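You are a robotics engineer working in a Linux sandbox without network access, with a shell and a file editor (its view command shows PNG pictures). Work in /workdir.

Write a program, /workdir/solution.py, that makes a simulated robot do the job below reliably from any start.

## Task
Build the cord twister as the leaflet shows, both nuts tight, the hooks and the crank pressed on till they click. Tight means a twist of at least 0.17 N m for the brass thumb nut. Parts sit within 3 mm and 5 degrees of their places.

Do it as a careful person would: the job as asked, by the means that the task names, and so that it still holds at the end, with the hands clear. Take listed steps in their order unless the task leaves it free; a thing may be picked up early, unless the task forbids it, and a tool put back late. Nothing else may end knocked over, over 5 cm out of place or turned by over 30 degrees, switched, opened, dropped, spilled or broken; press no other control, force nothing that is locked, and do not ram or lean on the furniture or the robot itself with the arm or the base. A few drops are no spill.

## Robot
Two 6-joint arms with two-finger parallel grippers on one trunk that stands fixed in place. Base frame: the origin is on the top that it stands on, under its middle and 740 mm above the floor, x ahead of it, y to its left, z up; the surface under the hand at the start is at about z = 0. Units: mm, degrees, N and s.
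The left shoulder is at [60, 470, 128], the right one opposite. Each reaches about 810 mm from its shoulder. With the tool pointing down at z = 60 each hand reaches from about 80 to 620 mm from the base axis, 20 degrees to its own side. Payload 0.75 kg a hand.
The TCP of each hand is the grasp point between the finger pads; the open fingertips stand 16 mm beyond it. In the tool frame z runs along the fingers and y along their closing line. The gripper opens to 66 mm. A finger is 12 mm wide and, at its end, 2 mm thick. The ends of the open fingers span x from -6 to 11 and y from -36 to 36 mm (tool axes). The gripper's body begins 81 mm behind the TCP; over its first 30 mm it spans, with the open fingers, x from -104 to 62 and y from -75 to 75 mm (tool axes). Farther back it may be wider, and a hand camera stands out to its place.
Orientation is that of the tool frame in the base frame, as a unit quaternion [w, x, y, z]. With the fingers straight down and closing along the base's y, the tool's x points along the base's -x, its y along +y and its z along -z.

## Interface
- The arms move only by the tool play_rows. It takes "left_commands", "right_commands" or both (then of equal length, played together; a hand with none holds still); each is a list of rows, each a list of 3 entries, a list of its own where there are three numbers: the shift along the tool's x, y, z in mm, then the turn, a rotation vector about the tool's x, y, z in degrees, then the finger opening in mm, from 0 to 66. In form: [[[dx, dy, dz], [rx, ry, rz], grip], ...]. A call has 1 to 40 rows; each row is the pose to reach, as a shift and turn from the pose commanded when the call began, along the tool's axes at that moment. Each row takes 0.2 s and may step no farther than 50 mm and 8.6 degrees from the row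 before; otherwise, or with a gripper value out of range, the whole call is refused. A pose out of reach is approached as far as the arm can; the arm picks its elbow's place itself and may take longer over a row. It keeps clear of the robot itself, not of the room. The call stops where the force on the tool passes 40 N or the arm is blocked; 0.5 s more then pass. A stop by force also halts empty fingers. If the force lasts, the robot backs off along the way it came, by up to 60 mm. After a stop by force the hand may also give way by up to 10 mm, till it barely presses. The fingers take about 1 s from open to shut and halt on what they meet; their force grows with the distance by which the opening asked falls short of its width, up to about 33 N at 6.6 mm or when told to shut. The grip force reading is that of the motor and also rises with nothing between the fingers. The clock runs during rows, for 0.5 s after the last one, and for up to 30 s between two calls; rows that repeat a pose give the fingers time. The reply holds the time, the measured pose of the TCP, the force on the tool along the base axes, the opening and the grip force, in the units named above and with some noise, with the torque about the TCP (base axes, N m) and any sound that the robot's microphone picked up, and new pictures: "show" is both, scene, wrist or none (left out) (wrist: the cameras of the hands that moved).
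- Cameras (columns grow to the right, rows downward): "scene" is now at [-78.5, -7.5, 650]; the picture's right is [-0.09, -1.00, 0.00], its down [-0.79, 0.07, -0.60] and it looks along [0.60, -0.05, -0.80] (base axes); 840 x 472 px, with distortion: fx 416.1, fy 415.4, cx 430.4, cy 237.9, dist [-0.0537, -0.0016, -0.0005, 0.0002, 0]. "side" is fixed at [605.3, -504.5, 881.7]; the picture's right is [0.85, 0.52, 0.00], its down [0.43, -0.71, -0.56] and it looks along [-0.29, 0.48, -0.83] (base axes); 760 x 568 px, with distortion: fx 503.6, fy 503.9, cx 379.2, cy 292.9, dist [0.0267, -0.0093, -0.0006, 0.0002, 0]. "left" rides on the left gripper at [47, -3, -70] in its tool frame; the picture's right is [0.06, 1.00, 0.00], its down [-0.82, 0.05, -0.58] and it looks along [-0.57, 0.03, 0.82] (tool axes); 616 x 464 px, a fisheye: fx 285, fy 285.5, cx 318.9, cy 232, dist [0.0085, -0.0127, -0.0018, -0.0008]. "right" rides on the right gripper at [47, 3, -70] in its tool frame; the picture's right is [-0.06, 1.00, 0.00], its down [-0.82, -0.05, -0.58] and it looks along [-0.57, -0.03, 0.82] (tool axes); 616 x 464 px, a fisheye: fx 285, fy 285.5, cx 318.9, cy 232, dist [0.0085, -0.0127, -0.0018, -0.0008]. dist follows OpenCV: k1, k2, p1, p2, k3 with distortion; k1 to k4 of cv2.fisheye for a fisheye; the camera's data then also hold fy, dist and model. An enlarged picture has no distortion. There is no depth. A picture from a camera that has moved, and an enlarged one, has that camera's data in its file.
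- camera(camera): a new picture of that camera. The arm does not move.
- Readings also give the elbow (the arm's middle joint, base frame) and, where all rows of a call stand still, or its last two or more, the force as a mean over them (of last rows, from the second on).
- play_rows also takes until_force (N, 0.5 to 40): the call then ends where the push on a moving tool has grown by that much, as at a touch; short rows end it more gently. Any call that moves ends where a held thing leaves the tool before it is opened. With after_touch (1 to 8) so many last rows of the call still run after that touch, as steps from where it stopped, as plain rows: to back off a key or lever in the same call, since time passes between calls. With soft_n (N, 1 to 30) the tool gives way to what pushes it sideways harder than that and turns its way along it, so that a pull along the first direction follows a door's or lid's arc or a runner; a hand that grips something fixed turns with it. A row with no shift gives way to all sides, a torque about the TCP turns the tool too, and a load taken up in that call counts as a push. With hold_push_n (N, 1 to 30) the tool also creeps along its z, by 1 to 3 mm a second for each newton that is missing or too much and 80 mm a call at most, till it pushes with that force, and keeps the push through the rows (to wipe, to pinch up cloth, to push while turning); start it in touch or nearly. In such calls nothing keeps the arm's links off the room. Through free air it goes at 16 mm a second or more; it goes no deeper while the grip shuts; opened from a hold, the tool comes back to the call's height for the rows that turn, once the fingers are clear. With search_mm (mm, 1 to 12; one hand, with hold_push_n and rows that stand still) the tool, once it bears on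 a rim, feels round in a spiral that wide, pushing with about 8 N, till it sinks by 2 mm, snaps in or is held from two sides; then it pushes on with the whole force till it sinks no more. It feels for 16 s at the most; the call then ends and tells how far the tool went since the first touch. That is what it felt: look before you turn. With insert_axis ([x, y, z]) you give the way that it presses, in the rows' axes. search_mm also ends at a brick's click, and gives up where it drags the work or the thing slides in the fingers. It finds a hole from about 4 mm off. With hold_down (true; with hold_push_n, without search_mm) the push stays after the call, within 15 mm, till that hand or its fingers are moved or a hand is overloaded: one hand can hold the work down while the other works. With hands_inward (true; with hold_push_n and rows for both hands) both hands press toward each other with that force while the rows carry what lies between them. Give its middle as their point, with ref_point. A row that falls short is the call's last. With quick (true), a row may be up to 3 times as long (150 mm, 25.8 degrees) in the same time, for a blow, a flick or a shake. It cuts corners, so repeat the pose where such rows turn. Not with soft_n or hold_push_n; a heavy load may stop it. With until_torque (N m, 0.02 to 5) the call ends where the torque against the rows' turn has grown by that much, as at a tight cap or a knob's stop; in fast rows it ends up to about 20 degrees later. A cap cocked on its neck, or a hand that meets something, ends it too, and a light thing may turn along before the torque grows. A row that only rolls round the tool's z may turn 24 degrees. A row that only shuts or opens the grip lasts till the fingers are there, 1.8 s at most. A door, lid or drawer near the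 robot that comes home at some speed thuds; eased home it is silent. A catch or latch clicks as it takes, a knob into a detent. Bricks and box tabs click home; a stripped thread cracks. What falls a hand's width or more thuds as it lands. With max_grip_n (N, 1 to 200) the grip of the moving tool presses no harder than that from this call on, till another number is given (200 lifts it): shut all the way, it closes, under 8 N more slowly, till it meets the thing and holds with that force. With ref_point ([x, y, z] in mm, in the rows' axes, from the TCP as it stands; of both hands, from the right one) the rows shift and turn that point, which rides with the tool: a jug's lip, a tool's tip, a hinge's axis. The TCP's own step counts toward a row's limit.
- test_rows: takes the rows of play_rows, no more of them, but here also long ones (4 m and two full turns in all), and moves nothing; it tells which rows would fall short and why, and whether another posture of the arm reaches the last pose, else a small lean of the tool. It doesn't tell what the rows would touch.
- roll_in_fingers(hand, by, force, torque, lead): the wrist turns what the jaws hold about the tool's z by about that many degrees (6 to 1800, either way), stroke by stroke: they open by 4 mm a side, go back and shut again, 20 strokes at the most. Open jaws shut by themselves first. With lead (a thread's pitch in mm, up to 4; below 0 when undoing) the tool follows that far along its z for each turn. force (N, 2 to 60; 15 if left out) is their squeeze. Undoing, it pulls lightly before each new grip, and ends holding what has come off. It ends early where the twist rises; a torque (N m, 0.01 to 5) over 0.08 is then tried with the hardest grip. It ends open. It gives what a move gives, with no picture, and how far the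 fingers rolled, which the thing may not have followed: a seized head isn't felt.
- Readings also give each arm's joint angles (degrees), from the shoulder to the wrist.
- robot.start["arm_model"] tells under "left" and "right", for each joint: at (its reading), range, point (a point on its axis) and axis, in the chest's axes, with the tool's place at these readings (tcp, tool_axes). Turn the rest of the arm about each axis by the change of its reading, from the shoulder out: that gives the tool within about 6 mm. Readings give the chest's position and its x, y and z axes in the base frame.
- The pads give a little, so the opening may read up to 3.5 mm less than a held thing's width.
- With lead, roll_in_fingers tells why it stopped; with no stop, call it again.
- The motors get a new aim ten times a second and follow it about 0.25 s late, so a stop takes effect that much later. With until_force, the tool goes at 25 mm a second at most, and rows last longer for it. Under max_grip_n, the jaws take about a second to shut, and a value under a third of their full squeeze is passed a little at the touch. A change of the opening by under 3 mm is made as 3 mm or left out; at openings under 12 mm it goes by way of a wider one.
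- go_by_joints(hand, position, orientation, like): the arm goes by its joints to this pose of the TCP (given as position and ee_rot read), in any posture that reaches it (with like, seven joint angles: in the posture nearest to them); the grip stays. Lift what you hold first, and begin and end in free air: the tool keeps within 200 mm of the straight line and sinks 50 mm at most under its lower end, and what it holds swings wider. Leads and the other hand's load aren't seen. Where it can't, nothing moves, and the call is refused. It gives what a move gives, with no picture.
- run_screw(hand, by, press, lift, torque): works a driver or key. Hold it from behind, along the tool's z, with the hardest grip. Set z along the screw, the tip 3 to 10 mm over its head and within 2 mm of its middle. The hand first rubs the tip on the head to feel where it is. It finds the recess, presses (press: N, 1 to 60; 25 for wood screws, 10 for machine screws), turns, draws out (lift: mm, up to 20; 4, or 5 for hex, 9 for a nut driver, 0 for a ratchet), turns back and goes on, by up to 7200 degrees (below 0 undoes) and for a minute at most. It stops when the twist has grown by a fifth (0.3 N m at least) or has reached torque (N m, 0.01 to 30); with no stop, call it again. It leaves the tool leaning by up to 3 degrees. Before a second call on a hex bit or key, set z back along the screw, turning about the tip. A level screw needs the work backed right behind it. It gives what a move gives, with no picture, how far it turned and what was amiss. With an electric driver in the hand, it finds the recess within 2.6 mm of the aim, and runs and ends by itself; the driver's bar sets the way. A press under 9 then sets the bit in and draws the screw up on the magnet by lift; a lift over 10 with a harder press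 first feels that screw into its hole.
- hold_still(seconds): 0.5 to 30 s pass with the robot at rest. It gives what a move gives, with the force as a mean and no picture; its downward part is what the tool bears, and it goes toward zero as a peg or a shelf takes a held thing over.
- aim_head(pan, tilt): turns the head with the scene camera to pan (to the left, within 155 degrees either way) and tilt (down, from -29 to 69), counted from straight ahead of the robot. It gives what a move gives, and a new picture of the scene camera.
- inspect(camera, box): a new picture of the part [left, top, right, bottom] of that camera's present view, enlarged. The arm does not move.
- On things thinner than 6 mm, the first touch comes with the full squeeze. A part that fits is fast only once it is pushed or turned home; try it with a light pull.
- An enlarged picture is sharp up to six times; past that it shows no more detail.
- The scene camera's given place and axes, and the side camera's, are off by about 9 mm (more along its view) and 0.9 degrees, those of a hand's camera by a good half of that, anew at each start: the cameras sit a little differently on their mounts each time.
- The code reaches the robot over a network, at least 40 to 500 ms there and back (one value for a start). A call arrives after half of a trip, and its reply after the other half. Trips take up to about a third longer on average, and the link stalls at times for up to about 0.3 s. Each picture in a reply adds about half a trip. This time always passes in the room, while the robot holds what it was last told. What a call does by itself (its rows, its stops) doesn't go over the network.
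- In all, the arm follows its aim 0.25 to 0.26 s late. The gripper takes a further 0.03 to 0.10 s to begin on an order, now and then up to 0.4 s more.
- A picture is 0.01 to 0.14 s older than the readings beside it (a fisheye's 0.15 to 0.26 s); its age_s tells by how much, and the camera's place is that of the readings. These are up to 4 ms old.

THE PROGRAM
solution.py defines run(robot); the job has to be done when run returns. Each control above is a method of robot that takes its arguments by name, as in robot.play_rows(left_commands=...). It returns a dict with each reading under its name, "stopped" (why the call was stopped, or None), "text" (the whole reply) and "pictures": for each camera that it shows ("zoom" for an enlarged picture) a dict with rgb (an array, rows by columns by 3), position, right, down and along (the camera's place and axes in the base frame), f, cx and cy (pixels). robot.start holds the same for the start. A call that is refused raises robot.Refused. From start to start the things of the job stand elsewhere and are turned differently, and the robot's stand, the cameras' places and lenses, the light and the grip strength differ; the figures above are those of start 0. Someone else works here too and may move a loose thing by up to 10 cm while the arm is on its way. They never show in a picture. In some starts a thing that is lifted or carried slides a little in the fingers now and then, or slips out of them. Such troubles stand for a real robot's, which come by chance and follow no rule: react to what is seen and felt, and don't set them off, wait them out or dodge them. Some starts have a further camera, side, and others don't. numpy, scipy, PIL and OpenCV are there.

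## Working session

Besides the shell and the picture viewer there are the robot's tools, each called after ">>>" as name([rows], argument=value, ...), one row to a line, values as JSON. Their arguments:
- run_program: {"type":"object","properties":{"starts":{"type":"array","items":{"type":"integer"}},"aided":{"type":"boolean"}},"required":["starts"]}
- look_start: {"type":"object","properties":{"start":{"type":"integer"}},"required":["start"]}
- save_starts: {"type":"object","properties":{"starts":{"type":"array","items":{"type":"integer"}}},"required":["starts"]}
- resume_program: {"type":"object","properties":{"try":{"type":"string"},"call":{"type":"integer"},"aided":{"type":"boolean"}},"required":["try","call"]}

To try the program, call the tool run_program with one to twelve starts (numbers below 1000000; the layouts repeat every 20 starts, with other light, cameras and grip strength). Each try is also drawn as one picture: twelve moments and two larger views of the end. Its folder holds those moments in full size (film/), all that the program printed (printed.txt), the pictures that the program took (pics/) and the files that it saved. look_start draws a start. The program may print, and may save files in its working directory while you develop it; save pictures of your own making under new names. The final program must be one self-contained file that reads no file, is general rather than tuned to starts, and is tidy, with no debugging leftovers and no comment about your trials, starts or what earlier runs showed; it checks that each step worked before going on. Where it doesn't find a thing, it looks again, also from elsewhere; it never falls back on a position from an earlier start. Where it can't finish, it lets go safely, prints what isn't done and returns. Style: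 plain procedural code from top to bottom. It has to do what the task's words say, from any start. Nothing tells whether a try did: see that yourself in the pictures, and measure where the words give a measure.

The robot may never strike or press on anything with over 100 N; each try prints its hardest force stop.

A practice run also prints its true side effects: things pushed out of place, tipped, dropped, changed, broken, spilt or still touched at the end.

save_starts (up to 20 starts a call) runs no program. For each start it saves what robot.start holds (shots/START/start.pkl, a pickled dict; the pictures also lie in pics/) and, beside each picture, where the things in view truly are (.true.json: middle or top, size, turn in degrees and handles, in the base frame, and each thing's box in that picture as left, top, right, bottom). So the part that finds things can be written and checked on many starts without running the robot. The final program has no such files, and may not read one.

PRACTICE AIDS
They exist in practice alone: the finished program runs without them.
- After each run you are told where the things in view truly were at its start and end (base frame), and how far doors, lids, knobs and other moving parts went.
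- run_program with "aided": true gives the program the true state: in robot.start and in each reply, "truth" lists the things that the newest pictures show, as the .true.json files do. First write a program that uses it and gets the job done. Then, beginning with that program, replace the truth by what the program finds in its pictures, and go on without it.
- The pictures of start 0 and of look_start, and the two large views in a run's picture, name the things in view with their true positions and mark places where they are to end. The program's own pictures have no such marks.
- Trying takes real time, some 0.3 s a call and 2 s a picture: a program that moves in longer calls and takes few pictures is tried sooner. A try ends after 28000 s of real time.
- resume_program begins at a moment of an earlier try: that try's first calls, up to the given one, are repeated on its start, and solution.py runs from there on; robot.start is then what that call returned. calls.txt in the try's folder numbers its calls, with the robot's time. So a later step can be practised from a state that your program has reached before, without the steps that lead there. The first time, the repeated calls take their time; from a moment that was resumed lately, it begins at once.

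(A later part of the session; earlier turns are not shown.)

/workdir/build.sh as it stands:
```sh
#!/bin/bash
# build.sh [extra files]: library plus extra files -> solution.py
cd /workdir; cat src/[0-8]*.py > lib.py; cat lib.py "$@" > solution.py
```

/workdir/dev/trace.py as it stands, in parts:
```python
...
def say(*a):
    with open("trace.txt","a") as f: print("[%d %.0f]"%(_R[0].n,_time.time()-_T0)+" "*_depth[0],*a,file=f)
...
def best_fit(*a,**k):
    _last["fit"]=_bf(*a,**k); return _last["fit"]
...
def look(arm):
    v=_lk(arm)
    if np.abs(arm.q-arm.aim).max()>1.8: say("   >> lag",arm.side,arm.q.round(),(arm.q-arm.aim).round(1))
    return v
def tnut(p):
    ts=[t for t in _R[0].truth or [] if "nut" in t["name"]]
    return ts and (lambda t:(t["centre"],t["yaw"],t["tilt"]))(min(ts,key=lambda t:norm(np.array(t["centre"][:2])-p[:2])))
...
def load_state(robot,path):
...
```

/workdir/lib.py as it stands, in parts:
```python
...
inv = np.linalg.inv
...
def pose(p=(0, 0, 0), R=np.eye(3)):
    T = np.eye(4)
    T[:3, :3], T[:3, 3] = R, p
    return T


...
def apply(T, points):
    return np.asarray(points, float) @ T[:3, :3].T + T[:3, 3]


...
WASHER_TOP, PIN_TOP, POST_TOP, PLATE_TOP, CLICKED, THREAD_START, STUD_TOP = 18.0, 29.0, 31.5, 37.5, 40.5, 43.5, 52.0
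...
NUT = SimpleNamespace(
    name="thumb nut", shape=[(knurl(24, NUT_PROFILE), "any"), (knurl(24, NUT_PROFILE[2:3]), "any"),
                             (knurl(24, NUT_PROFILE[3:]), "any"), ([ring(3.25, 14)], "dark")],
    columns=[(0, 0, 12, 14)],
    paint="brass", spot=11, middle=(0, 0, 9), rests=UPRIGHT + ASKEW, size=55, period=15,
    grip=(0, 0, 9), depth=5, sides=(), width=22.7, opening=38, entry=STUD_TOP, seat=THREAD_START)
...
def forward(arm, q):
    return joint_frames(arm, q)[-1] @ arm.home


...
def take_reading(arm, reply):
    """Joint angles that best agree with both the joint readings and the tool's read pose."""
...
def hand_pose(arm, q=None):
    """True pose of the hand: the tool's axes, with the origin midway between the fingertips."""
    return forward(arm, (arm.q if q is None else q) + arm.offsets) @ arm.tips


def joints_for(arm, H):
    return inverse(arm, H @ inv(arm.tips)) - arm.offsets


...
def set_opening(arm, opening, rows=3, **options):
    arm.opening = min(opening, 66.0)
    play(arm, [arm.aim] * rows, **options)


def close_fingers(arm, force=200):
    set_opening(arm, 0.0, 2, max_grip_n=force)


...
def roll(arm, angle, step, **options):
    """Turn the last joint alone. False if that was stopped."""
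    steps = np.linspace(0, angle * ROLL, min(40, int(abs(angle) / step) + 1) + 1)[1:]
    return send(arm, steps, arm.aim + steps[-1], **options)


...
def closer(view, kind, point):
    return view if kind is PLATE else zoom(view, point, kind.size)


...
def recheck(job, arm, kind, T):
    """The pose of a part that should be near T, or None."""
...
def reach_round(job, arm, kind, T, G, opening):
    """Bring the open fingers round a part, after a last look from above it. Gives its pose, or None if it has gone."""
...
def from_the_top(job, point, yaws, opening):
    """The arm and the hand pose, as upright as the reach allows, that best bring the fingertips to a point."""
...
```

```bash
cd /workdir && cat runs/027_start0/printed.txt | tail -5; wc -l runs/027_start0/trace.txt; cut -c1-200 runs/027_start0/trace.txt | sed -n 12,90p
```

```text
861 runs/027_start0/trace.txt
[38 71] bring ==== thumb nut [-106.4    0.1   43.8] t0 h46
[38 72]  from_the_top left lean 0 [66. 30. 80. -0. 73. -6.]
[38 72]  stroke_span (-150, 150)
[52 90]  reach_round s0.86 n283 moved [0.1 0.3 0.3] grip-in-hand [ -3.8  -0.1 -11.1] F[-2.1  4.9 -2.8]
[55 103]  roll True q6 150 z41.0 w22.5 tq -0.02
[59 125]   !! MOVED cord twister bed [ 0.  2. -2.]
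[59 125]  roll True q6 149 z40.9 w22.3 tq -0.01
[63 152]  roll True q6 149 z40.9 w22.1 tq 0.01
[67 187]   !! MOVED cord twister bed [ 0.  2. -2.]
[67 187]  roll True q6 150 z42.0 w20.0 tq 0.03
[74 202]  bed s0.97 n240 [-2.3  3.6  0.   0.  -0.  -1.9]
[75 206]  fit_part thumb nut s0.65 n192 [248.   37.6  40.9] t7 h24 | err [ 4.6 -1.   0.9] true t0 y-141.0
[75 206]  from_the_top left lean 0 [66. 28. 82. -0. 72. -5.]
[75 206]  stroke_span (-150, 150)
[86 222]  reach_round s0.83 n278 moved [-0.1  0.5  0.4] grip-in-hand [ -5.3   0.4 -11.5] F[ 0.7 -0.4 -2.3]
[89 242]   !! MOVED cord twister bed [ 0.  2. -2.]
[89 242]  roll True q6 150 z38.6 w22.3 tq 0.02
[93 274]  roll True q6 150 z38.8 w22.3 tq -0.05
[97 318]  roll True q6 150 z39.2 w22.3 tq -0.02
[101 348]      >> play_rows stopped in row 24 (left hand): the torque grew by the amount asked; the commanded pose is now the measured one
[101 348]  roll False q6 24 z39.5 w22.3 tq -0.16
[107 354]  bed s0.97 n234 [-0.5  1.7  0.2  0.  -0.  -0.9]
[108 359]  fit_part thumb nut s0.90 n280 [249.5  40.3  37.9] t0 h34 | err [ 4.5 -1.6  0.9] true t0 y-131.0
[108 359]  from_the_top left lean 0 [66. 28. 82. -0. 72. -5.]
[108 359]  stroke_span (-150, 150)
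[118 375]  reach_round s0.81 n273 moved [-0.   0.4  0.2] grip-in-hand [-0.2  0.3 -4.7] F[-2.9  6.  -2.1]
[120 398]      >> play_rows stopped in row 12 (left hand): the torque grew by the amount asked; the commanded pose is now the measured one
[120 398]  roll False q6 9 z42.3 w22.8 tq -0.04
[126 406]  fit_part thumb nut s0.92 n283 [249.5  40.4  37.6] t0 h25 | err [ 4.5 -1.6  0.6] true t0 y-139.0
[126 406] tighten ==== True ([245.0, 42.0, 44.0], -139.0, 0)
[126 406] STATE s8.pkl at call 126
[131 415]      >> lag right [ 34. -10.  95.   0.  94.  33.] [-0.2 -1.2  2.6  0.9 -1.7  0. ]
[135 422]   fit_part thumb nut s0.95 n260 [ 410.  -317.1    6.7] t0 h50 | err [-0.  -3.1  0.7] true t0 y80.0
[135 422]  find thumb nut [ 410.  -317.1    6.7] t0 h50
[135 422]  plan_move 0.1 right yaw202 pitch-0 q[ 24.  16. 109.  -1.  54.   1.]
[147 440]   reach_round s0.86 n289 moved [0.  0.1 0.2] grip-in-hand [ 0.2  0.2 -6.8] F[-1.5 -0.3 -2.7]
[149 443]  pick True w22.8
[153 451]   load s0.69 n139 [ 0.3  0.2 -7.3] turn [0.8 0.5 0.2] [445.2 -66.5  85.1] t1 h76 | err [ 2.1 -4.3  1.1] true t1 y107.0
[153 451]   bed s0.93 n167 [-0.2 -1.6  0.4  0.  -0.2 -0. ]
[159 466]   load s0.76 n155 [ 0.2  0.2 -7. ] turn [-0.   0.3 -0.1] [442.2 -64.9  60.3] t1 h76 | err [ 2.1 -3.9  1.3] true t1 y106.0
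[163 472]   lower True off 0.6
[164 478]   press 5 [442.8 -64.8  43.8] t0 h76 F[4.9 4.  5.9] 
[164 478]  put_on True
[169 484]     >> lag right [48. 47. 40. -1. 90. -0.] [-0.1  1.   2.   0.1 -1.2 -0.3]
[170 488]  fit_part thumb nut s0.79 n256 [442.4 -65.6  44.5] t1 h69 | err [ 3.3 -3.6  1.5] true t0 y100.0
[170 488] bring ==== thumb nut [113.9  -0.   44.5] t1 h98
[170 488]  from_the_top right lean 0 [47. 48. 48. -1. 85.  1.]
[170 488]  stroke_span (-150, 150)
[179 499]  reach_round s0.81 n276 moved [-0.2 -0.  -0.1] grip-in-hand [ -2.7  -0.1 -12. ] F[-4.5 -4.6 -2.1]
[182 509]      >> play_rows stopped in row 5 (right hand): the torque grew by the amount asked; the commanded pose is now the measured one
[182 509]  roll False q6 -98 z39.7 w21.4 tq -0.16
[183 514]  !! MOVED cord twister bed [-1. -2. -2.]
[184 519]  !! MOVED cord twister bed [-2. -2. -2.]
[188 527]  bed s0.93 n141 [ 0.1 -5.4 -0.7 -0.   0.  -2.7]
[189 529]  fit_part thumb nut s0.18 n45 [440.4 -65.2  46.3] t8 h75 | err [6.5 4.8 3.3] true t0 y45.0
[193 537]  fit_part thumb nut s0.25 n68 [443.4 -71.   41.2] t17 h68 | err [ 8.9  2.  -2.1] true t0 y45.0
[193 537] tighten ==== False ([434.0, -71.0, 50.0], 45.0, 0)
[196 543]      >> lag right [ 55.  37.  31.  -9. 107.  49.] [-0.1 -0.8  3.1 -0.  -1.7 -1.2]
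[200 552]   fit_part thumb nut s0.79 n65 [439.  -72.8  38.5] t8 h45 | err [ 4.2 -2.4 -4.6] true t0 y45.0
[200 552]  find thumb nut [439.  -72.8  38.5] t8 h45
[200 552]  plan_move 0.9 right yaw216 pitch-0 q[47. 45. 53. -1. 82. 10.]
[209 564]   reach_round s0.80 n274 moved [-1.2 -1.4  5.6] grip-in-hand [-1.7 -0.3 -6.7] F[-5.2 -5.1 -3.3]
[211 571]   !! MOVED cord twister bed [-2. -3. -4.]
[211 571]  pick True w22.5
[215 584]   load s0.79 n163 [-0.2  0.3 -7.4] turn [ 5.6 -3.3 10.7] [429.9 -76.1  68.3] t6 h49 | err [ 2.2 -3.7  1.3] true t6 y64.0
[215 584]   bed s0.59 n117 [ 3.1 -3.9  1.9  0.   0.1 -1.9]
[216 608]   !! MOVED cord twister bed [ 0. -3. -2.]
[218 638]   !! MOVED cord twister bed [2. 1. 2.]
[222 658]   load s0.86 n183 [-0.1  0.2 -3.5] turn [ 1.9 -0.1 -2.1] [435.3 -83.3  51.4] t2 h51 | err [ 3.  -3.3  1.4] true t2 y66.0
[222 658]   bed s0.87 n173 [ 1.8 -0.2  3.   0.2 -0.8 -0. ]
[225 690]   !! MOVED cord twister bed [ 3. -1.  0.]
[225 690]      >> play_rows stopped in row 10 (right hand): the held thing left the tool; the commanded pose is now the measured one
[225 690]      >> cut short right [44. 44. 45.  5. 91. -8.] [-0.7 -1.9 -1.5 -0.   0.6 -0.1]
[227 691]  put_on False
[236 706]   fit_part thumb nut s0.66 n77 [439.  -81.4  42.7] t1 h51 | err [ 3.1 -3.4 -0.3] true t0 y67.0
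[236 706]  find thumb nut [439.  -81.4  42.7] t1 h51
[236 706]  plan_move 0.3 right yaw223 pitch-0 q[46. 44. 55. -1. 81.  2.]
[245 718]   reach_round s0.79 n271 moved [-0.5 -0.5  1. ] grip-in-hand [-1.2 -0.4 -5.4] F[-6.9 -7.5 -2.5]
[247 724]   !! MOVED cord twister bed [-2. -1. -2.]
```

```bash
cd /workdir && cut -c1-420 runs/015_start0/printed.txt | tail -14; echo; cut -c1-200 runs/016_start0/printed.txt | tail -24; echo; cut -c1-200 runs/018_start0/printed.txt | head -20
```

```text
hover z67.4 d[0.1 0.6 6.2] F [ 1.1  2.2 -2. ] w 22.8 
low z58.4 d[-0.3 -1.1 -2.7] F [ 5.6 18.5  0.7] w 22.5 
press z58.1 d[ 0.1  0.8 -3.1] F [ 4.2 11.5  8.9] w 22.5 
STATE s1.pkl at call 26
roll z55.4 d[ 1.9  6.2 -5.8] F [-2.8 -6.6 -0.1] w 23.0 
the arm has no room for the strokes ['stopped', 'text', 'time_s', 'chest position', 'chest axes', 'head pan, tilt', 'fingers rolled', 'strokes', 'truth', 'pictures'] [0.37, -0.01, -0.04] [70.0, 39.4, 0.0, 60.8, 0.1, 79.3, 172.5] ght_joint angles: [70.0, 39.4, 0.0, 60.8, 0.1, 79.3, 172.5]
right_elbow: [141.0, -248.0, 322.0]
chest position: [0.0, 0.0, 127.9]
chest axes: [[1.0, 0.0, 0.0], [0.0, 1.0, 0.0], [0.0, 0.0, 1.0]]
head pan, tilt: [-5.2, 52.9]
fingers rolled: 206.0
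strokes: 6
stopped: the arm has no room for the strokes
STATE s2.pkl at call 33

low z43.8 d[-0.5 -1.  -0.2] F [-0.7  1.5 -2.9] w 33.6 
([243.0, 31.0, 50.0], -99.0, 0)
roll 299 z44.0  F [ 1.2  3.3 -0.1] w 22.5 
22.8 None [0.18, -0.03, 0.01] 16.2
([243.0, 31.0, 49.0], -35.0, 0) [-0.15, 0.06, 0.07]
roll 300 z44.6  F [ 2.4  6.4 -0.2] w 22.5 
22.5 None [-0.21, 0.13, 0.02] 12.8
([243.0, 31.0, 48.0], 26.0, 0) [-0.09, 0.11, 0.03]
roll 300 z44.7  F [2.5 8.3 0. ] w 22.5 
22.5 None [-0.21, 0.16, 0.02] 12.6
([243.0, 31.0, 48.0], 87.0, 0) [-0.2, 0.09, 0.05]
roll 299 z44.6  F [2.1 6.1 0. ] w 22.8 
22.5 None [-0.2, 0.19, 0.04] 12.6
([242.0, 30.0, 47.0], 147.0, 0) [-0.18, 0.2, 0.05]
roll 299 z45.6  F [-0.9 -0.2 -0.1] w 22.5 
22.5 None [-0.13, 0.08, 0.04] 12.9
([242.0, 31.0, 46.0], -153.0, 0) [0.13, 0.02, 0.02]
roll 299 z47.4  F [-3.1 -7.8 -0.2] w 22.5 
22.8 None [-0.01, 0.1, 0.02] 12.5
([242.0, 31.0, 45.0], -93.0, 0) [0.17, 0.07, 0.01]
roll 299 z48.6  F [-2.8 -7.7  0.4] w 22.5 
22.5 None [-0.19, 0.03, 0.06] 13.0
([242.0, 31.0, 44.0], -33.0, 0) [0.14, -0.02, 0.06]
STATE s1.pkl at call 58

hook 0.87 [ 311.7 -225.    12. ] [-0.2  1.  -0. ]
low z12.0 d[0.9 0.9 1.7] F [3.4 8.  0.5] w 32.4 
shut z11.9 d[0.5 1.  1.7] F [3.1 6.3 0.8] w 14.5 
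[53.  26.9 96.  60.8 38.5 87.9]
bed 0.80 69 [ 0.3 -1.8 -0.2 -0.  -0.1 -0.2]
held 0.41 [-2.2  0.6  2.1  6.9  3.9  0. ] [-8.2 -1.3  4.4]
hover z73.1 d[ 1.1  0.7 12.1] F [-1.2  0.7 -0.8] w 14.5 
low z62.3 d[0.  0.8 1.4] F [ 3.1  4.1 -1.3] w 14.5 
([296.0, 34.0, 72.0], 173.0, 8)
STATE s1.pkl at call 39
press 4 z63.6 d[1.3 3.1 2.6] F [-1.4 -1.9  7.2] w 14.5 
["right joints allow a turn about the tool's z of: [110.0, -240.0]"]
([297.0, 36.0, 73.0], 173.0, 10)
press 10 z63.8 d[1.6 4.  2.8] F [-0.7 -3.9 12.3] w 14.5 
["right joints allow a turn about the tool's z of: [110.0, -240.0]"]
([297.0, 37.0, 73.0], 173.0, 10)
press 16 z64.1 d[2.4 5.8 3.1] F [-1.8 -7.  17.9] w 14.7 
["right joints allow a turn about the tool's z of: [110.0, -230.0]"]
([296.0, 37.0, 36.0], -177.0, 8)
press 22 z62.1 d[2.3 9.6 1.1] F [-4.7 -7.5 23.2] w 14.7 
```

```bash
cd /workdir && grep -n "roll \|====\|MOVED\|reach_round" runs/027_start0/trace.txt | sed -n '40,130p' | cut -c1-150; awk '$1>=590 && $1<=602' runs/027_start0/calls.txt
```

```text
114:[290 934]    !! MOVED cord twister bed [-4. -2. -4.]
117:[291 940]    !! MOVED cord twister bed [-5. -4. -6.]
120:[292 945]    !! MOVED cord twister bed [-6. -3. -6.]
123:[293 952]    !! MOVED cord twister bed [-2.  0. -2.]
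133:[297 975]   !! MOVED cord twister bed [22. 14. 24.]
138:[301 1010]   !! MOVED cord twister bed [ 1. -4. -2.]
144:[306 1031]   !! MOVED cord twister bed [-3.  0. -2.]
296:[490 1639] bring ==== thumb nut [112.3  -1.7  42. ] t8 h44
310:[503 1660]  reach_round s0.83 n276 moved [-1.   0.7  1.8] grip-in-hand [-2.5 -2.3 -7.6] F[-5.5 -7.5 -2.7]
314:[506 1676]  roll True q6 149 z43.1 w22.8 tq 0.01
319:[510 1696]  roll True q6 150 z42.8 w22.8 tq 0.04
324:[514 1726]  roll True q6 149 z42.7 w22.8 tq 0.09
329:[518 1750]  roll True q6 150 z42.6 w22.3 tq 0.03
333:[522 1810]   !! MOVED cord twister bed [-1. -2. -2.]
335:[522 1810]  roll True q6 149 z44.9 w22.3 tq 0.04
353:[539 1838]  reach_round s0.78 n260 moved [-0.2  0.1 -0.1] grip-in-hand [-4.3 -0.5 -9.4] F[ 0.1  1.2 -3.5]
357:[542 1876]  roll False q6 70 z39.7 w22.3 tq -0.13
376:[560 1906]  reach_round s0.79 n263 moved [-0.1  0.   0.4] grip-in-hand [-0.8  0.1 -8. ] F[-5.2 -4.4 -3.5]
379:[562 1921]  roll True q6 18 z40.8 w22.5 tq 0.02
394:[577 1941]  reach_round s0.82 n284 moved [-0.4  0.3  0.2] grip-in-hand [-1.   0.2 -8. ] F[-0.7 -2.  -3.2]
397:[579 1956]  roll True q6 17 z40.6 w22.3 tq 0.05
413:[595 1978]  reach_round s0.80 n272 moved [-0.   0.3  0.2] grip-in-hand [ 0.5 -0.2 -8.1] F[ 0.7  1.3 -1.4]
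416:[597 1993]  roll True q6 17 z40.6 w22.8 tq 0.06
431:[612 2013]  reach_round s0.82 n285 moved [-0.   0.1 -0.1] grip-in-hand [-0.6 -0.3 -7.4] F[ 0.   2.  -3.3]
434:[614 2029]  roll True q6 18 z41.0 w22.3 tq 0.04
449:[629 2053]  reach_round s0.79 n260 moved [-0.   0.3 -0. ] grip-in-hand [-0.2  0.1 -8.9] F[-2.3 -3.5 -3.6]
452:[631 2068]  roll True q6 18 z39.9 w22.8 tq 0.06
468:[647 2091]  reach_round s0.78 n257 moved [-0.1  0.3  0.4] grip-in-hand [-0.3 -0.1 -5.7] F[-2.3 -1.3 -3.2]
471:[649 2109]  roll True q6 17 z42.7 w22.3 tq 0.09
486:[664 2135]  reach_round s0.77 n257 moved [-0.2  0.   0.1] grip-in-hand [-1.7 -0.  -8.5] F[-0.9 -1.6 -2.5]
489:[666 2159]  roll True q6 18 z39.6 w22.5 tq 0.1
506:[683 2185]  reach_round s0.79 n266 moved [-0.1  0.2  0.1] grip-in-hand [ 0.1  0.2 -8.6] F[ 7.   6.3 -1.5]
509:[685 2208]  roll True q6 17 z39.8 w22.5 tq 0.1
527:[703 2233]  reach_round s0.78 n266 moved [-0.3  0.2  0.2] grip-in-hand [-0.5  0.2 -7.2] F[ 2.7  2.6 -1.4]
529:[705 2250]   !! MOVED cord twister bed [-1. -2. -2.]
531:[705 2250]  roll True q6 18 z41.0 w22.3 tq 0.03
547:[721 2272]  reach_round s0.83 n280 moved [-0.1 -0.   0.1] grip-in-hand [ 0.4  0.4 -5.9] F[ 0.9  0.7 -3.2]
550:[723 2286]  roll True q6 17 z42.6 w22.8 tq 0.05
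556:[729 2296] tighten ==== False ([425.0, -100.0, 45.0], -62.0, 0)
715:[915 2929] bring ==== thumb nut [115.2  -0.6  37.9] t5 h66
726:[925 2943]  reach_round s0.81 n273 moved [-0.4  0.5  1.5] grip-in-hand [-3.7  2.2 -8.6] F[ 3.1  3.1 -0.6]
730:[928 2975]  roll False q6 10 z39.9 w22.3 tq -0.07
747:[945 2997]  reach_round s0.81 n279 moved [-0.5 -0.  -0. ] grip-in-hand [-0.9 -0.  -7.8] F[ 2.4  2.2 -3.4]
750:[947 3010]  roll True q6 18 z40.0 w22.8 tq 0.11
768:[965 3032]  reach_round s0.80 n268 moved [ 0.1  0.1 -0.1] grip-in-hand [-0.5  0.3 -7.2] F[ 3.6  3.  -1.9]
771:[967 3047]  roll True q6 17 z40.4 w22.3 tq 0.03
787:[983 3067]  reach_round s0.78 n258 moved [-0.1 -0.3  0.4] grip-in-hand [-0.2 -0.2 -6.3] F[-0.8 -2.1 -2.7]
790:[985 3081]  roll True q6 17 z41.5 w22.8 tq 0.13
805:[1000 3101]  reach_round s0.78 n261 moved [0.1 0.  0.5] grip-in-hand [-0.2  0.1 -5.8] F[ 7.4  7.  -0.4]
808:[1002 3125]  roll True q6 17 z42.6 w22.3 tq 0.22
824:[1018 3144]  reach_round s0.81 n267 moved [ 0.3 -0.   0.3] grip-in-hand [-0.   0.7 -8. ] F[12.5 12.5 -0.9]
827:[1020 3171]  roll True q6 16 z39.9 w22.8 tq 0.26
848:[1041 3203]  reach_round s0.78 n257 moved [0.2 0.2 0.3] grip-in-hand [-0.1 -0.1 -5.7] F[ 4.1  3.5 -1.2]
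850:[1043 3212]   !! MOVED cord twister bed [-2. -1. -2.]
852:[1043 3212]  roll False q6 3 z42.4 w22.3 tq -0.02
858:[1049 3219] tighten ==== True ([422.0, -104.0, 44.0], 57.0, 0)
590 1145.9 s camera
591 1146.2 s inspect
592 1151.5 s play_rows
593 1153.6 s play_rows
594 1154.7 s play_rows
595 1155.6 s play_rows
596 1157.7 s play_rows
597 1159.2 s play_rows
598 1161.0 s play_rows
599 1162.3 s play_rows
600 1163.8 s play_rows
601 1165.5 s play_rows
602 1170.3 s play_rows
```

```bash
cd /workdir && cat > dev/t16.py <<'E'
def probe(arm,T,label):
    v=look(arm); H=hand_pose(arm)
    f=best_fit(closer(v,NUT,apply(T,NUT.middle)),NUT,[T],pose(NUT.middle),(2.5,2.5,1.5,1,1,12))
    p=apply(inv(H)@f.pose,NUT.grip)+[3.5,0,0]; r=arm.robot
    bed=[t for t in r.truth if "bed" in t["name"]]
    say("%-7s q6%5.0f w%.1f nut-in-tool %s s%.2f hand %s F%s tq%s g%.0f"%(label,arm.q[5],arm.width,p,f.support,forward(arm,arm.q+arm.offsets)[:3,3],arm.force,np.round(arm.reply[arm.side+"_ft_torque"],2).tolist(),arm.reply[arm.side+"_grasp_force"]),tnut(T[:3,3]),bed and bed[0]["yaw"])
    return f.pose if f.support>.5 else T
def main(robot):
    job=load_state(robot,"/workdir/runs/027_start0/s8.pkl")
    for a in job.arms: take_reading(a,robot.start); a.aim=a.q.copy()
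    job.arms[0].parked=True; arm=job.arms[1]; arm.parked=False; arm.opening=arm.width
    T=recheck(job,arm,NUT,pose((442.4,-65.6,44)))
    arm,H=from_the_top(job,np.r_[T[:2,3],PLATE_TOP+8],range(0,360,15),NUT.opening)
    q=joints_for(arm,H); R=hand_pose(arm,np.r_[q[:5],0])[:3,:3]
    G=pose(H[:3,3],R)@pose((3.5,0,4))
    T=reach_round(job,arm,NUT,T,G,NUT.opening); T=probe(arm,T,"down")
    for k in range(3):
        roll(arm,-150-arm.aim[5],22); T=probe(arm,T,"back")
        close_fingers(arm,(15,15,200)[k]); T=probe(arm,T,"shut")
        for a in (50,100,150):
            roll(arm,a,12); T=probe(arm,T,"rolled")
        set_opening(arm,34,2); T=probe(arm,T,"open")
E
./build.sh dev/log.py dev/trace.py dev/t16.py
```

```text
(no output)
```

>>> resume_program(try="027_start0", call=586, aided=true)

```text
start 0: the program ran to its end; ended at 1261 s after 90 calls; force stops 0; side effects: none; picture: runs/028_start0/film.png
truly, at the start (base frame, mm): cord twister bed middle [339.0, -14.0, 26.0], turned -25.0 degrees; plain white gear middle [384.0, 183.0, 12.0], turned -176.0 degrees; plain white gear middle [309.0, 225.0, 12.0], turned 8.0 degrees; orange hook gear middle [427.0, 367.0, 23.0], turned -110.0 degrees; orange hook gear middle [442.0, 144.0, 20.0], turned -16.0 degrees; orange hook gear middle [413.0, 285.0, 23.0], turned -134.0 degrees; large black gear middle [304.0, 360.0, 23.0], turned 26.0 degrees; cover plate middle [333.0, -371.0, 17.0], turned -5.0 degrees; brass thumb nut middle [410.0, -314.0, 13.0], turned 80.0 degrees; brass thumb nut middle [330.0, -268.0, 13.0], turned -156.0 degrees; red hook middle [306.0, -214.0, 14.0], turned -167.0 degrees; red hook middle [415.0, -196.0, 14.0], turned 34.0 degrees; red hook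 middle [381.0, -264.0, 14.0], turned 108.0 degrees; black crank middle [229.0, -248.0, 14.0], turned 91.0 degrees; parts board middle [339.0, -302.0, 10.0], turned -95.0 degrees; leaflet middle [617.0, -117.0, 133.0], turned -87.0 degrees
truly, at the end (base frame, mm): cord twister bed middle [339.0, -9.0, 26.0], turned -28.0 degrees; plain white gear middle [353.0, -16.0, 24.0], turned 165.0 degrees; plain white gear middle [300.0, 13.0, 24.0], turned 17.0 degrees; orange hook gear middle [298.0, 43.0, 35.0], turned -148.0 degrees; orange hook gear middle [274.0, -3.0, 35.0], turned 0.0 degrees; orange hook gear middle [326.0, -2.0, 35.0], turned 179.0 degrees; large black gear middle [386.0, -34.0, 35.0], turned -10.0 degrees; cover plate middle [343.0, -11.0, 34.0], turned -28.0 degrees; brass thumb nut middle [439.0, -63.0, 48.0], turned -84.0 degrees; brass thumb nut middle [246.0, 41.0, 44.0], turned -139.0 degrees; red hook middle [306.0, -214.0, 14.0], turned -167.0 degrees; red hook middle [415.0, -196.0, 14.0], turned 34.0 degrees; red hook middle [381.0, -264.0, 14.0], turned 108.0 degrees; black crank middle [229.0, -248.0, 14.0], turned 91.0 degrees; leaflet middle [617.0, -117.0, 133.0], turned -87.0 degrees; yellow t-shirt middle [362.0, 591.0, 32.0], its own corners (two of the hem, then the upper outer ends) [[441.0, 596.0, 1.0], [369.0, 587.0, 1.0], [312.0, 689.0, 1.0], [417.0, 514.0, 1.0]], the middle of its top edge [278.0, 614.0, 5.0], 20% lying open
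```

```bash
cd /workdir && cut -c1-220 runs/028_start0/trace.txt
```

```text
[4 393] fit_part thumb nut s0.80 n212 [442.3 -65.3  44.1] t0 h10 | err [ 3.2 -3.3  1.1] true t0 y100.0
[4 393] from_the_top right lean 0 [47. 48. 48. -1. 85.  1.]
[15 407] reach_round s0.73 n246 moved [-0.1 -0.3  0.5] grip-in-hand [ -3.7  -0.5 -11.4] F[ 0.1 -0.7 -4.5]
[18 409] down    q6    0 w38.4 nut-in-tool [ -0.2  -0.3 -10.8] s0.82 hand [441.6 -65.4  56.7] F[-1.5 -1.2 -4.2] tq[0.12, -0.11, -0.02] g0 ([439.0, -62.0, 50.0], 100.0, 0) -28.0
[22 415] back    q6 -150 w38.4 nut-in-tool [ -0.6   0.5 -10.8] s0.84 hand [442.9 -65.   56.9] F[11.9 13.4  0.1] tq[-0.09, 0.11, -0.03] g0 ([439.0, -62.0, 50.0], 100.0, 0) -28.0
[26 424] shut    q6 -150 w23.0 nut-in-tool [ -0.    0.3 -11.5] s0.86 hand [442.7 -65.2  56.5] F[11.  11.8 -0.3] tq[-0.13, 0.1, 0.03] g12 ([439.0, -62.0, 50.0], 100.0, 0) -28.0
[30 437] rolled  q6 -100 w23.0 nut-in-tool [ -0.1   0.2 -11.4] s0.83 hand [442.8 -65.6  56.6] F[ 3.4  2.5 -0.7] tq[0.15, -0.26, 0.04] g13 ([439.0, -62.0, 50.0], 50.0, 0) -28.0
[34 450] rolled  q6   -0 w23.0 nut-in-tool [ -0.2   0.1 -10.7] s0.86 hand [441.8 -66.   56.6] F[-4.4 -4.  -0.5] tq[0.16, -0.11, 0.06] g13 ([439.0, -62.0, 50.0], -51.0, 0) -28.0
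[38 466] rolled  q6  150 w22.8 nut-in-tool [ -0.3   0.2 -10.2] s0.81 hand [442.4 -65.5  56.7] F[ 1.8  1.6 -0.3] tq[0.26, -0.08, 0.0] g16 ([439.0, -62.0, 49.0], 159.0, 0) -28.0
[42 473] open    q6  150 w33.8 nut-in-tool [ -0.5   0.3 -10. ] s0.84 hand [442.4 -65.5  56.7] F[ 4.3  4.8 -2.8] tq[-0.01, 0.01, -0.01] g0 ([439.0, -62.0, 49.0], 159.0, 0) -28.0
[46 480] back    q6 -150 w33.8 nut-in-tool [-0.6  1.1 -6.2] s0.85 hand [442.6 -64.8  60.7] F[-1.3 -1.5 -1.5] tq[0.1, 0.04, -0.05] g0 ([439.0, -62.0, 49.0], 159.0, 0) -28.0
[50 490] shut    q6 -150 w22.8 nut-in-tool [-1.3  0.3 -6.1] s0.87 hand [443.6 -65.3  61. ] F[-10.4 -11.8  -2.5] tq[0.24, -0.29, 0.04] g16 ([439.0, -62.0, 49.0], 159.0, 0) -28.0
[54 504] rolled  q6 -100 w22.8 nut-in-tool [-1.4  0.3 -6. ] s0.82 hand [443.4 -66.6  61.2] F[ 0.3 -1.1  0.2] tq[0.07, -0.24, 0.05] g16 ([439.0, -62.0, 49.0], 109.0, 0) -28.0
[58 518] rolled  q6   -0 w22.5 nut-in-tool [-0.9  0.3 -5.7] s0.83 hand [441.5 -66.7  60.8] F[-8.6 -9.7 -0.1] tq[0.11, 0.02, 0.01] g16 ([439.0, -62.0, 49.0], 6.0, 0) -28.0
[62 536] rolled  q6  150 w22.5 nut-in-tool [-0.9  0.2 -5.4] s0.84 hand [442.1 -65.4  60.8] F[4.2 5.4 0.6] tq[-0.25, 0.21, 0.03] g16 ([439.0, -63.0, 48.0], -145.0, 0) -28.0
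[66 547] open    q6  150 w33.6 nut-in-tool [-0.9  0.  -5.2] s0.85 hand [442.3 -65.6  60.8] F[2.6 2.4 2.2] tq[0.0, 0.15, 0.03] g0 ([439.0, -63.0, 48.0], -145.0, 0) -28.0
[70 553] back    q6 -150 w33.6 nut-in-tool [-1.8  1.3 -2.9] s0.86 hand [443.5 -65.   63.3] F[ 1.6  1.1 -1.6] tq[-0.03, -0.06, 0.0] g0 ([439.0, -63.0, 48.0], -145.0, 0) -28.0
[74 561] shut    q6 -150 w22.3 nut-in-tool [-2.   0.3 -3.1] s0.88 hand [444.  -65.7  63.2] F[1.6 1.1 1.2] tq[-0.13, 0.04, -0.04] g33 ([439.0, -63.0, 48.0], -144.0, 0) -28.0
[78 572] rolled  q6 -101 w22.3 nut-in-tool [-2.   0.3 -3.4] s0.83 hand [443.9 -67.5  62.9] F[-2.  -3.4  0.6] tq[-0.02, -0.17, 0.06] g33 ([439.0, -63.0, 48.0], 166.0, 0) -28.0
[82 586] rolled  q6   -1 w22.3 nut-in-tool [-2.1  0.4 -3.1] s0.85 hand [441.9 -66.5  62.8] F[-3.4 -3.3 -0.1] tq[-0.23, 0.29, 0.03] g33 ([440.0, -61.0, 48.0], 67.0, 0) -28.0
[86 603] rolled  q6  150 w22.3 nut-in-tool [-2.1  0.3 -2.7] s0.86 hand [442.8 -64.6  62.6] F[1.4 0.8 0.8] tq[0.16, 0.05, 0.07] g33 ([439.0, -63.0, 48.0], -84.0, 0) -28.0
[90 611] open    q6  150 w34.3 nut-in-tool [-1.7 -0.5 -2.5] s0.90 hand [443.4 -65.2  62.5] F[ 3.7  4.8 -0.9] tq[-0.01, -0.05, 0.06] g0 ([439.0, -63.0, 48.0], -84.0, 0) -28.0
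```

```bash
cd /workdir && python3 - <<'E'
s=open('dev/t16.py').read()
s=s[:s.index('def main')]+'''def main(robot):
    job=load_state(robot,"/workdir/runs/027_start0/s8.pkl")
    for a in job.arms: take_reading(a,robot.start); a.aim=a.q.copy()
    arm=job.arms[0]; arm.opening=38
    T=pose((246.9,29.5,43.8)); T=probe(arm,T,"down")
    for k in range(4):
        roll(arm,-150-arm.aim[5],22); T=probe(arm,T,"back")
        close_fingers(arm); T=probe(arm,T,"shut")
        for a in (100,100,100):
            roll(arm,a,15,until_torque=.15); T=probe(arm,T,"rolled")
        set_opening(arm,34,2); T=probe(arm,T,"open")
'''
open('dev/t17.py','w').write(s)
E
./build.sh dev/log.py dev/trace.py dev/t17.py
```

```text
(no output)
```

>>> resume_program(try="027_start0", call=468, aided=true)

```text
start 0: the program ran to its end; ended at 992 s after 99 calls; force stops 0; side effects: none; picture: runs/029_start0/film.png
truly, at the start (base frame, mm): cord twister bed middle [339.0, -14.0, 26.0], turned -25.0 degrees; plain white gear middle [384.0, 183.0, 12.0], turned -176.0 degrees; plain white gear middle [309.0, 225.0, 12.0], turned 8.0 degrees; orange hook gear middle [427.0, 367.0, 23.0], turned -110.0 degrees; orange hook gear middle [442.0, 144.0, 20.0], turned -16.0 degrees; orange hook gear middle [413.0, 285.0, 23.0], turned -134.0 degrees; large black gear middle [304.0, 360.0, 23.0], turned 26.0 degrees; cover plate middle [333.0, -371.0, 17.0], turned -5.0 degrees; brass thumb nut middle [410.0, -314.0, 13.0], turned 80.0 degrees; brass thumb nut middle [330.0, -268.0, 13.0], turned -156.0 degrees; red hook middle [306.0, -214.0, 14.0], turned -167.0 degrees; red hook middle [415.0, -196.0, 14.0], turned 34.0 degrees; red hook middle [381.0,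 -264.0, 14.0], turned 108.0 degrees; black crank middle [229.0, -248.0, 14.0], turned 91.0 degrees; parts board middle [339.0, -302.0, 10.0], turned -95.0 degrees; leaflet middle [617.0, -117.0, 133.0], turned -87.0 degrees
truly, at the end (base frame, mm): cord twister bed middle [339.0, -12.0, 26.0], turned -26.0 degrees; plain white gear middle [353.0, -19.0, 24.0], turned 167.0 degrees; plain white gear middle [299.0, 8.0, 24.0], turned 19.0 degrees; orange hook gear middle [296.0, 38.0, 35.0], turned -146.0 degrees; orange hook gear middle [273.0, -9.0, 35.0], turned 3.0 degrees; orange hook gear middle [326.0, -6.0, 35.0], turned -178.0 degrees; large black gear middle [387.0, -36.0, 35.0], turned -8.0 degrees; cover plate middle [343.0, -14.0, 34.0], turned -26.0 degrees; brass thumb nut middle [410.0, -314.0, 13.0], turned 80.0 degrees; brass thumb nut middle [244.0, 34.0, 47.0], turned 110.0 degrees; red hook middle [306.0, -214.0, 14.0], turned -167.0 degrees; red hook middle [415.0, -196.0, 14.0], turned 34.0 degrees; red hook middle [381.0, -264.0, 14.0], turned 108.0 degrees; black crank middle [229.0, -248.0, 14.0], turned 91.0 degrees; parts board middle [361.0, 279.0, 7.0], turned -91.0 degrees; parts board middle [339.0, -302.0, 10.0], turned -95.0 degrees
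```

```bash
cd /workdir && cut -c1-200 runs/029_start0/trace.txt
```

```text
[3 83] down    q6    0 w37.5 nut-in-tool [ -0.3  -0.2 -11. ] s0.85 hand [247.2  30.6  56.4] F[-2.4  5.  -2.3] tq[-0.23, -0.02, -0.03] g0 ([243.0, 31.0, 50.0], -130.0, 0) -25.0
[7 89] back    q6 -150 w37.5 nut-in-tool [ -0.8   0.9 -10.5] s0.84 hand [247.3  28.9  56.6] F[ 1.2 -3.5 -0.9] tq[-0.02, -0.12, -0.05] g0 ([243.0, 31.0, 50.0], -130.0, 0) -25.0
[11 100] shut    q6 -150 w22.3 nut-in-tool [ -1.1   0.4 -10.9] s0.89 hand [246.7  28.4  56.7] F[ 2.1 -6.3  0.7] tq[-0.13, 0.0, -0.02] g33 ([243.0, 31.0, 50.0], -130.0, 0) -25.0
[12 108] roll True q6 -51 z41.8 w22.3 tq 0.02
[15 115] rolled  q6  -50 w22.3 nut-in-tool [ -1.    0.5 -11.1] s0.84 hand [245.2  29.9  56.3] F[ 1.  -4.5  1.4] tq[0.07, 0.0, 0.0] g33 ([243.0, 31.0, 50.0], 130.0, 0) -25.0
[16 123] roll True q6 49 z41.5 w22.3 tq 0.0
[19 130] rolled  q6   50 w22.3 nut-in-tool [ -1.2   0.3 -10.9] s0.84 hand [247.7  31.2  56. ] F[-0.2  0.8 -0.2] tq[0.01, -0.03, 0.07] g33 ([243.0, 31.0, 49.0], 29.0, 0) -25.0
[20 139] roll True q6 150 z41.4 w22.3 tq -0.05
[23 145] rolled  q6  150 w22.3 nut-in-tool [ -1.2   0.5 -10.8] s0.87 hand [248.9  30.7  55.9] F[ 3.2 -3.8 -0.3] tq[0.23, 0.03, 0.01] g33 ([243.0, 33.0, 49.0], -71.0, 0) -26.0
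[27 154] open    q6  150 w34.5 nut-in-tool [ -1.2   0.7 -10.5] s0.86 hand [248.8  31.   56. ] F[-2.5  4.  -0.9] tq[-0.2, -0.07, 0.01] g0 ([243.0, 33.0, 49.0], -71.0, 0) -26.0
[31 160] back    q6 -150 w34.5 nut-in-tool [ -1.1   2.  -10.1] s0.86 hand [248.8  30.2  56.2] F[ 0.7 -1.7 -0.9] tq[0.06, -0.01, -0.04] g0 ([243.0, 33.0, 49.0], -71.0, 0) -26.0
[35 169] shut    q6 -150 w22.3 nut-in-tool [ -1.8   0.5 -10.4] s0.89 hand [247.2  29.4  56.1] F[ 0.9 -3.7 -0.1] tq[0.16, 0.15, -0.01] g34 ([243.0, 33.0, 49.0], -71.0, 0) -26.0
[36 177] roll True q6 -51 z41.4 w22.3 tq 0.11
[39 184] rolled  q6  -51 w22.3 nut-in-tool [ -1.7   0.5 -10.6] s0.83 hand [245.3  31.9  55.9] F[-1.9  3.1  0. ] tq[-0.08, 0.06, 0.04] g32 ([243.0, 33.0, 49.0], -171.0, 0) -26.0
[40 194] roll True q6 49 z41.5 w22.3 tq 0.0
[43 201] rolled  q6   50 w22.3 nut-in-tool [ -1.8   0.4 -10.3] s0.81 hand [247.8  31.8  56. ] F[-0.8  3.9 -0.9] tq[-0.02, -0.12, 0.01] g33 ([243.0, 31.0, 49.0], 88.0, 0) -25.0
[44 212] roll True q6 149 z41.1 w22.3 tq -0.01
[47 219] rolled  q6  149 w22.3 nut-in-tool [ -1.9   0.4 -10.2] s0.85 hand [249.4  31.2  55.5] F[ 1.5 -2.1 -0.8] tq[0.18, 0.05, 0.04] g33 ([244.0, 34.0, 48.0], -13.0, 0) -26.0
[51 227] open    q6  150 w34.3 nut-in-tool [-1.5  0.  -8.7] s0.87 hand [248.6  31.1  56.8] F[-1.9  3.8 -1.7] tq[-0.14, -0.17, -0.04] g0 ([244.0, 34.0, 48.0], -13.0, 0) -26.0
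[55 234] back    q6 -150 w34.3 nut-in-tool [-2.2  1.4 -8.8] s0.88 hand [248.3  29.9  56.6] F[-1.8  1.5 -2.4] tq[-0.18, -0.06, 0.01] g0 ([244.0, 34.0, 48.0], -13.0, 0) -26.0
[59 243] shut    q6 -150 w22.3 nut-in-tool [-2.6  0.6 -9. ] s0.89 hand [247.3  29.2  56.7] F[ 2.7 -7.   0.2] tq[0.17, 0.15, -0.01] g33 ([243.0, 34.0, 48.0], -12.0, 0) -26.0
[60 251] roll True q6 -51 z41.9 w22.3 tq 0.12
[63 257] rolled  q6  -51 w22.3 nut-in-tool [-2.6  0.5 -9.2] s0.84 hand [244.4  32.3  56.4] F[ 0.1 -0.8  6.1] tq[0.14, 0.2, 0.1] g33 ([243.0, 33.0, 48.0], -112.0, 0) -26.0
[64 265] roll True q6 49 z41.6 w22.3 tq 0.06
[67 272] rolled  q6   49 w22.3 nut-in-tool [-2.5  0.4 -9.2] s0.83 hand [248.2  34.3  56.1] F[-1.4  4.3  0. ] tq[0.09, 0.08, 0.08] g33 ([243.0, 33.0, 48.0], 147.0, 0) -26.0
[68 279]  !! MOVED cord twister bed [ 0.  2. -2.]
[68 279] roll True q6 150 z41.5 w22.3 tq 0.0
[71 286] rolled  q6  150 w22.1 nut-in-tool [-2.6  0.5 -9. ] s0.88 hand [250.2  31.6  56. ] F[ 2.9 -2.2  0.8] tq[0.23, 0.09, 0.06] g33 ([244.0, 35.0, 47.0], 47.0, 0) -26.0
[75 293] open    q6  150 w34.0 nut-in-tool [-2.  -0.1 -8. ] s0.89 hand [249.3  31.5  56.6] F[-1.8  4.1 -2.9] tq[-0.19, -0.19, 0.0] g0 ([244.0, 35.0, 47.0], 47.0, 0) -26.0
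[79 299] back    q6 -150 w34.0 nut-in-tool [-2.8  2.2 -7.3] s0.90 hand [249.   29.9  57.3] F[ 2.5 -3.4 -0.6] tq[0.16, 0.16, 0.02] g0 ([244.0, 35.0, 47.0], 47.0, 0) -26.0
[83 308] shut    q6 -150 w22.1 nut-in-tool [-3.7  0.6 -7.5] s0.86 hand [247.4  29.3  57.4] F[ 2.  -6.  -0.4] tq[0.22, 0.16, -0.02] g33 ([244.0, 35.0, 47.0], 48.0, 0) -26.0
[84 316] roll True q6 -51 z42.7 w22.1 tq 0.12
[87 322] rolled  q6  -51 w22.1 nut-in-tool [-3.7  0.5 -7.8] s0.84 hand [243.6  33.4  57.1] F[-4.2  7.7  2.7] tq[0.03, 0.18, 0.1] g33 ([244.0, 34.0, 47.0], -52.0, 0) -26.0
[88 334]  !! MOVED cord twister bed [ 0. -2.  2.]
[88 334] roll True q6 50 z42.3 w22.1 tq -0.02
[91 341] rolled  q6   50 w22.1 nut-in-tool [-3.7  0.5 -7.7] s0.86 hand [248.5  34.2  56.7] F[ 0.8 -0.8  3. ] tq[0.28, 0.05, -0.04] g33 ([243.0, 32.0, 47.0], -152.0, 0) -25.0
[92 353]  !! MOVED cord twister bed [ 0.  2. -2.]
[92 353] roll True q6 149 z42.3 w22.1 tq 0.02
[95 359] rolled  q6  149 w22.1 nut-in-tool [-3.8  0.5 -7.4] s0.89 hand [251.3  30.9  56.7] F[-0.1  2.  -1. ] tq[0.12, 0.05, 0.06] g33 ([244.0, 34.0, 47.0], 109.0, 0) -26.0
[99 366] open    q6  150 w34.0 nut-in-tool [-2.9 -0.1 -7.2] s0.91 hand [250.   30.9  56.5] F[ 0.6  0.4 -1.9] tq[-0.17, -0.16, 0.0] g0 ([244.0, 34.0, 47.0], 110.0, 0) -26.0
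```

```bash
cd /workdir && python3 - <<'E'
s=open('dev/t16.py').read()
s=s[:s.index('def main')]+'''def main(robot):
    job=load_state(robot,"/workdir/runs/027_start0/s8.pkl")
    for a in job.arms: take_reading(a,robot.start); a.aim=a.q.copy()
    arm=job.arms[1]; arm.opening=38
    T=pose((442.3,-65.5,44)); T=probe(arm,T,"down")
    for k in range(1):
        roll(arm,-150-arm.aim[5],22); T=probe(arm,T,"back")
        close_fingers(arm); T=probe(arm,T,"shut")
        for a in (15,15,30,40,100,100):
            roll(arm,a,15,until_torque=.15); T=probe(arm,T,"rolled")
        set_opening(arm,34,2); T=probe(arm,T,"open")
'''
open('dev/t17.py','w').write(s)
E
./build.sh dev/log.py dev/trace.py dev/t17.py
```

```text
(no output)
```

>>> resume_program(try="027_start0", call=595, aided=true)

```text
start 0: the program ran to its end; ended at 1197 s after 39 calls; force stops 0; side effects: twister cover is still touched; twister nut0 is still touched; picture: runs/030_start0/film.png
truly, at the start (base frame, mm): cord twister bed middle [339.0, -14.0, 26.0], turned -25.0 degrees; plain white gear middle [384.0, 183.0, 12.0], turned -176.0 degrees; plain white gear middle [309.0, 225.0, 12.0], turned 8.0 degrees; orange hook gear middle [427.0, 367.0, 23.0], turned -110.0 degrees; orange hook gear middle [442.0, 144.0, 20.0], turned -16.0 degrees; orange hook gear middle [413.0, 285.0, 23.0], turned -134.0 degrees; large black gear middle [304.0, 360.0, 23.0], turned 26.0 degrees; cover plate middle [333.0, -371.0, 17.0], turned -5.0 degrees; brass thumb nut middle [410.0, -314.0, 13.0], turned 80.0 degrees; brass thumb nut middle [330.0, -268.0, 13.0], turned -156.0 degrees; red hook middle [306.0, -214.0, 14.0], turned -167.0 degrees; red hook middle [415.0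, -196.0, 14.0], turned 34.0 degrees; red hook middle [381.0, -264.0, 14.0], turned 108.0 degrees; black crank middle [229.0, -248.0, 14.0], turned 91.0 degrees; parts board middle [339.0, -302.0, 10.0], turned -95.0 degrees; leaflet middle [617.0, -117.0, 133.0], turned -87.0 degrees
truly, at the end (base frame, mm): cord twister bed middle [337.0, -10.0, 26.0], turned -29.0 degrees; plain white gear middle [351.0, -18.0, 24.0], turned 165.0 degrees; orange hook gear middle [298.0, 42.0, 35.0], turned -149.0 degrees; orange hook gear middle [272.0, -4.0, 35.0], turned 0.0 degrees; orange hook gear middle [325.0, -3.0, 35.0], turned 179.0 degrees; large black gear middle [384.0, -36.0, 35.0], turned -10.0 degrees; cover plate middle [341.0, -12.0, 34.0], turned -29.0 degrees; brass thumb nut middle [437.0, -66.0, 50.0], turned -13.0 degrees; brass thumb nut middle [245.0, 42.0, 44.0], turned -140.0 degrees; red hook middle [306.0, -214.0, 14.0], turned -167.0 degrees; red hook middle [415.0, -196.0, 14.0], turned 34.0 degrees; red hook middle [381.0, -264.0, 14.0], turned 108.0 degrees; black crank middle [229.0, -248.0, 14.0], turned 91.0 degrees; leaflet middle [617.0, -117.0, 133.0], turned -87.0 degrees; yellow t-shirt middle [362.0, 591.0, 32.0], its own corners (two of the hem, then the upper outer ends) [[441.0, 596.0, 1.0], [369.0, 587.0, 1.0], [312.0, 689.0, 1.0], [417.0, 514.0, 1.0]], the middle of its top edge [278.0, 614.0, 5.0], 20% lying open; parts board middle [339.0, -302.0, 10.0], turned -95.0 degrees
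```

```bash
cd /workdir && cut -c1-200 runs/030_start0/trace.txt
```

```text
[3 12] down    q6   -0 w38.4 nut-in-tool [  0.5  -0.  -11.6] s0.87 hand [442.5 -65.1  56. ] F[-4.7 -4.7 -1.9] tq[0.06, -0.13, -0.02] g0 ([439.0, -62.0, 50.0], 100.0, 0) -28.0
[7 17] back    q6 -150 w38.4 nut-in-tool [ -0.3   0.5 -13.2] s0.83 hand [442.5 -65.   54.5] F[ 4.   4.7 -0.5] tq[-0.11, 0.01, -0.02] g0 ([439.0, -62.0, 50.0], 100.0, 0) -28.0
[11 27] shut    q6 -150 w21.2 nut-in-tool [  0.2   0.2 -13.8] s0.87 hand [442.8 -65.3  54.5] F[4.4 3.  0.1] tq[-0.08, 0.01, -0.02] g33 ([440.0, -62.0, 50.0], 98.0, 0) -28.0
[12 32] roll True q6 -136 z40.0 w21.2 tq 0.05
[15 40] rolled  q6 -135 w21.2 nut-in-tool [  0.2   0.1 -13.8] s0.85 hand [442.3 -65.8  54.5] F[-7.5 -9.4 -2.6] tq[0.2, -0.18, 0.08] g33 ([439.0, -62.0, 50.0], 84.0, 0) -28.0
[16 48] roll True q6 -121 z40.0 w21.4 tq 0.14
[19 56] rolled  q6 -120 w21.4 nut-in-tool [  0.3   0.1 -13.8] s0.85 hand [442.2 -66.   54.5] F[-3.9 -4.2 -0.7] tq[-0.35, 0.15, 0.0] g32 ([439.0, -62.0, 50.0], 67.0, 0) -28.0
[20 66] roll True q6 -92 z40.0 w21.4 tq 0.27
[23 77] rolled  q6  -90 w21.4 nut-in-tool [  0.4   0.3 -13.6] s0.81 hand [442.  -66.9  54.3] F[-11.4 -12.6  -1.7] tq[0.3, -0.36, 0.05] g32 ([439.0, -63.0, 50.0], 36.0, 0) -28.0
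[24 94]     >> play_rows stopped in row 3 (right hand): the torque grew by the amount asked; the commanded pose is now the measured one
[24 94] roll False q6 -52 z39.8 w21.2 tq -0.12
[27 105] rolled  q6  -53 w21.2 nut-in-tool [  0.5   0.2 -13.5] s0.87 hand [441.9 -67.   54.2] F[-2.3 -2.3 -0.1] tq[-0.16, 0.24, -0.01] g33 ([439.0, -63.0, 50.0], -3.0, 0) -28.0
[28 117]     >> play_rows stopped in row 2 (right hand): the torque grew by the amount asked; the commanded pose is now the measured one
[28 117] roll False q6 -49 z39.7 w20.9 tq -0.16
[31 126] rolled  q6  -49 w21.4 nut-in-tool [  0.6   0.2 -13.5] s0.85 hand [441.9 -66.9  54.2] F[-1.8 -1.2  0.2] tq[0.17, -0.2, -0.14] g32 ([439.0, -63.0, 50.0], -8.0, 0) -28.0
[32 136]     >> play_rows stopped in row 3 (right hand): the torque grew by the amount asked; the commanded pose is now the measured one
[32 136] roll False q6 -44 z39.8 w21.2 tq -0.21
[35 145] rolled  q6  -44 w21.2 nut-in-tool [  0.6   0.1 -13.5] s0.89 hand [441.9 -66.9  54.2] F[1.9 1.6 1.7] tq[-0.14, 0.16, -0.2] g33 ([439.0, -63.0, 50.0], -13.0, 0) -28.0
[36 155] !! MOVED cord twister bed [-2. -2. -2.]
[39 163] open    q6  -45 w33.6 nut-in-tool [  0.6   5.9 -13.3] s0.87 hand [445.6 -69.2  54.3] F[ 3.2  1.7 -1.9] tq[-0.09, 0.03, -0.08] g0 ([437.0, -66.0, 50.0], -13.0, 0) -29.0
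```

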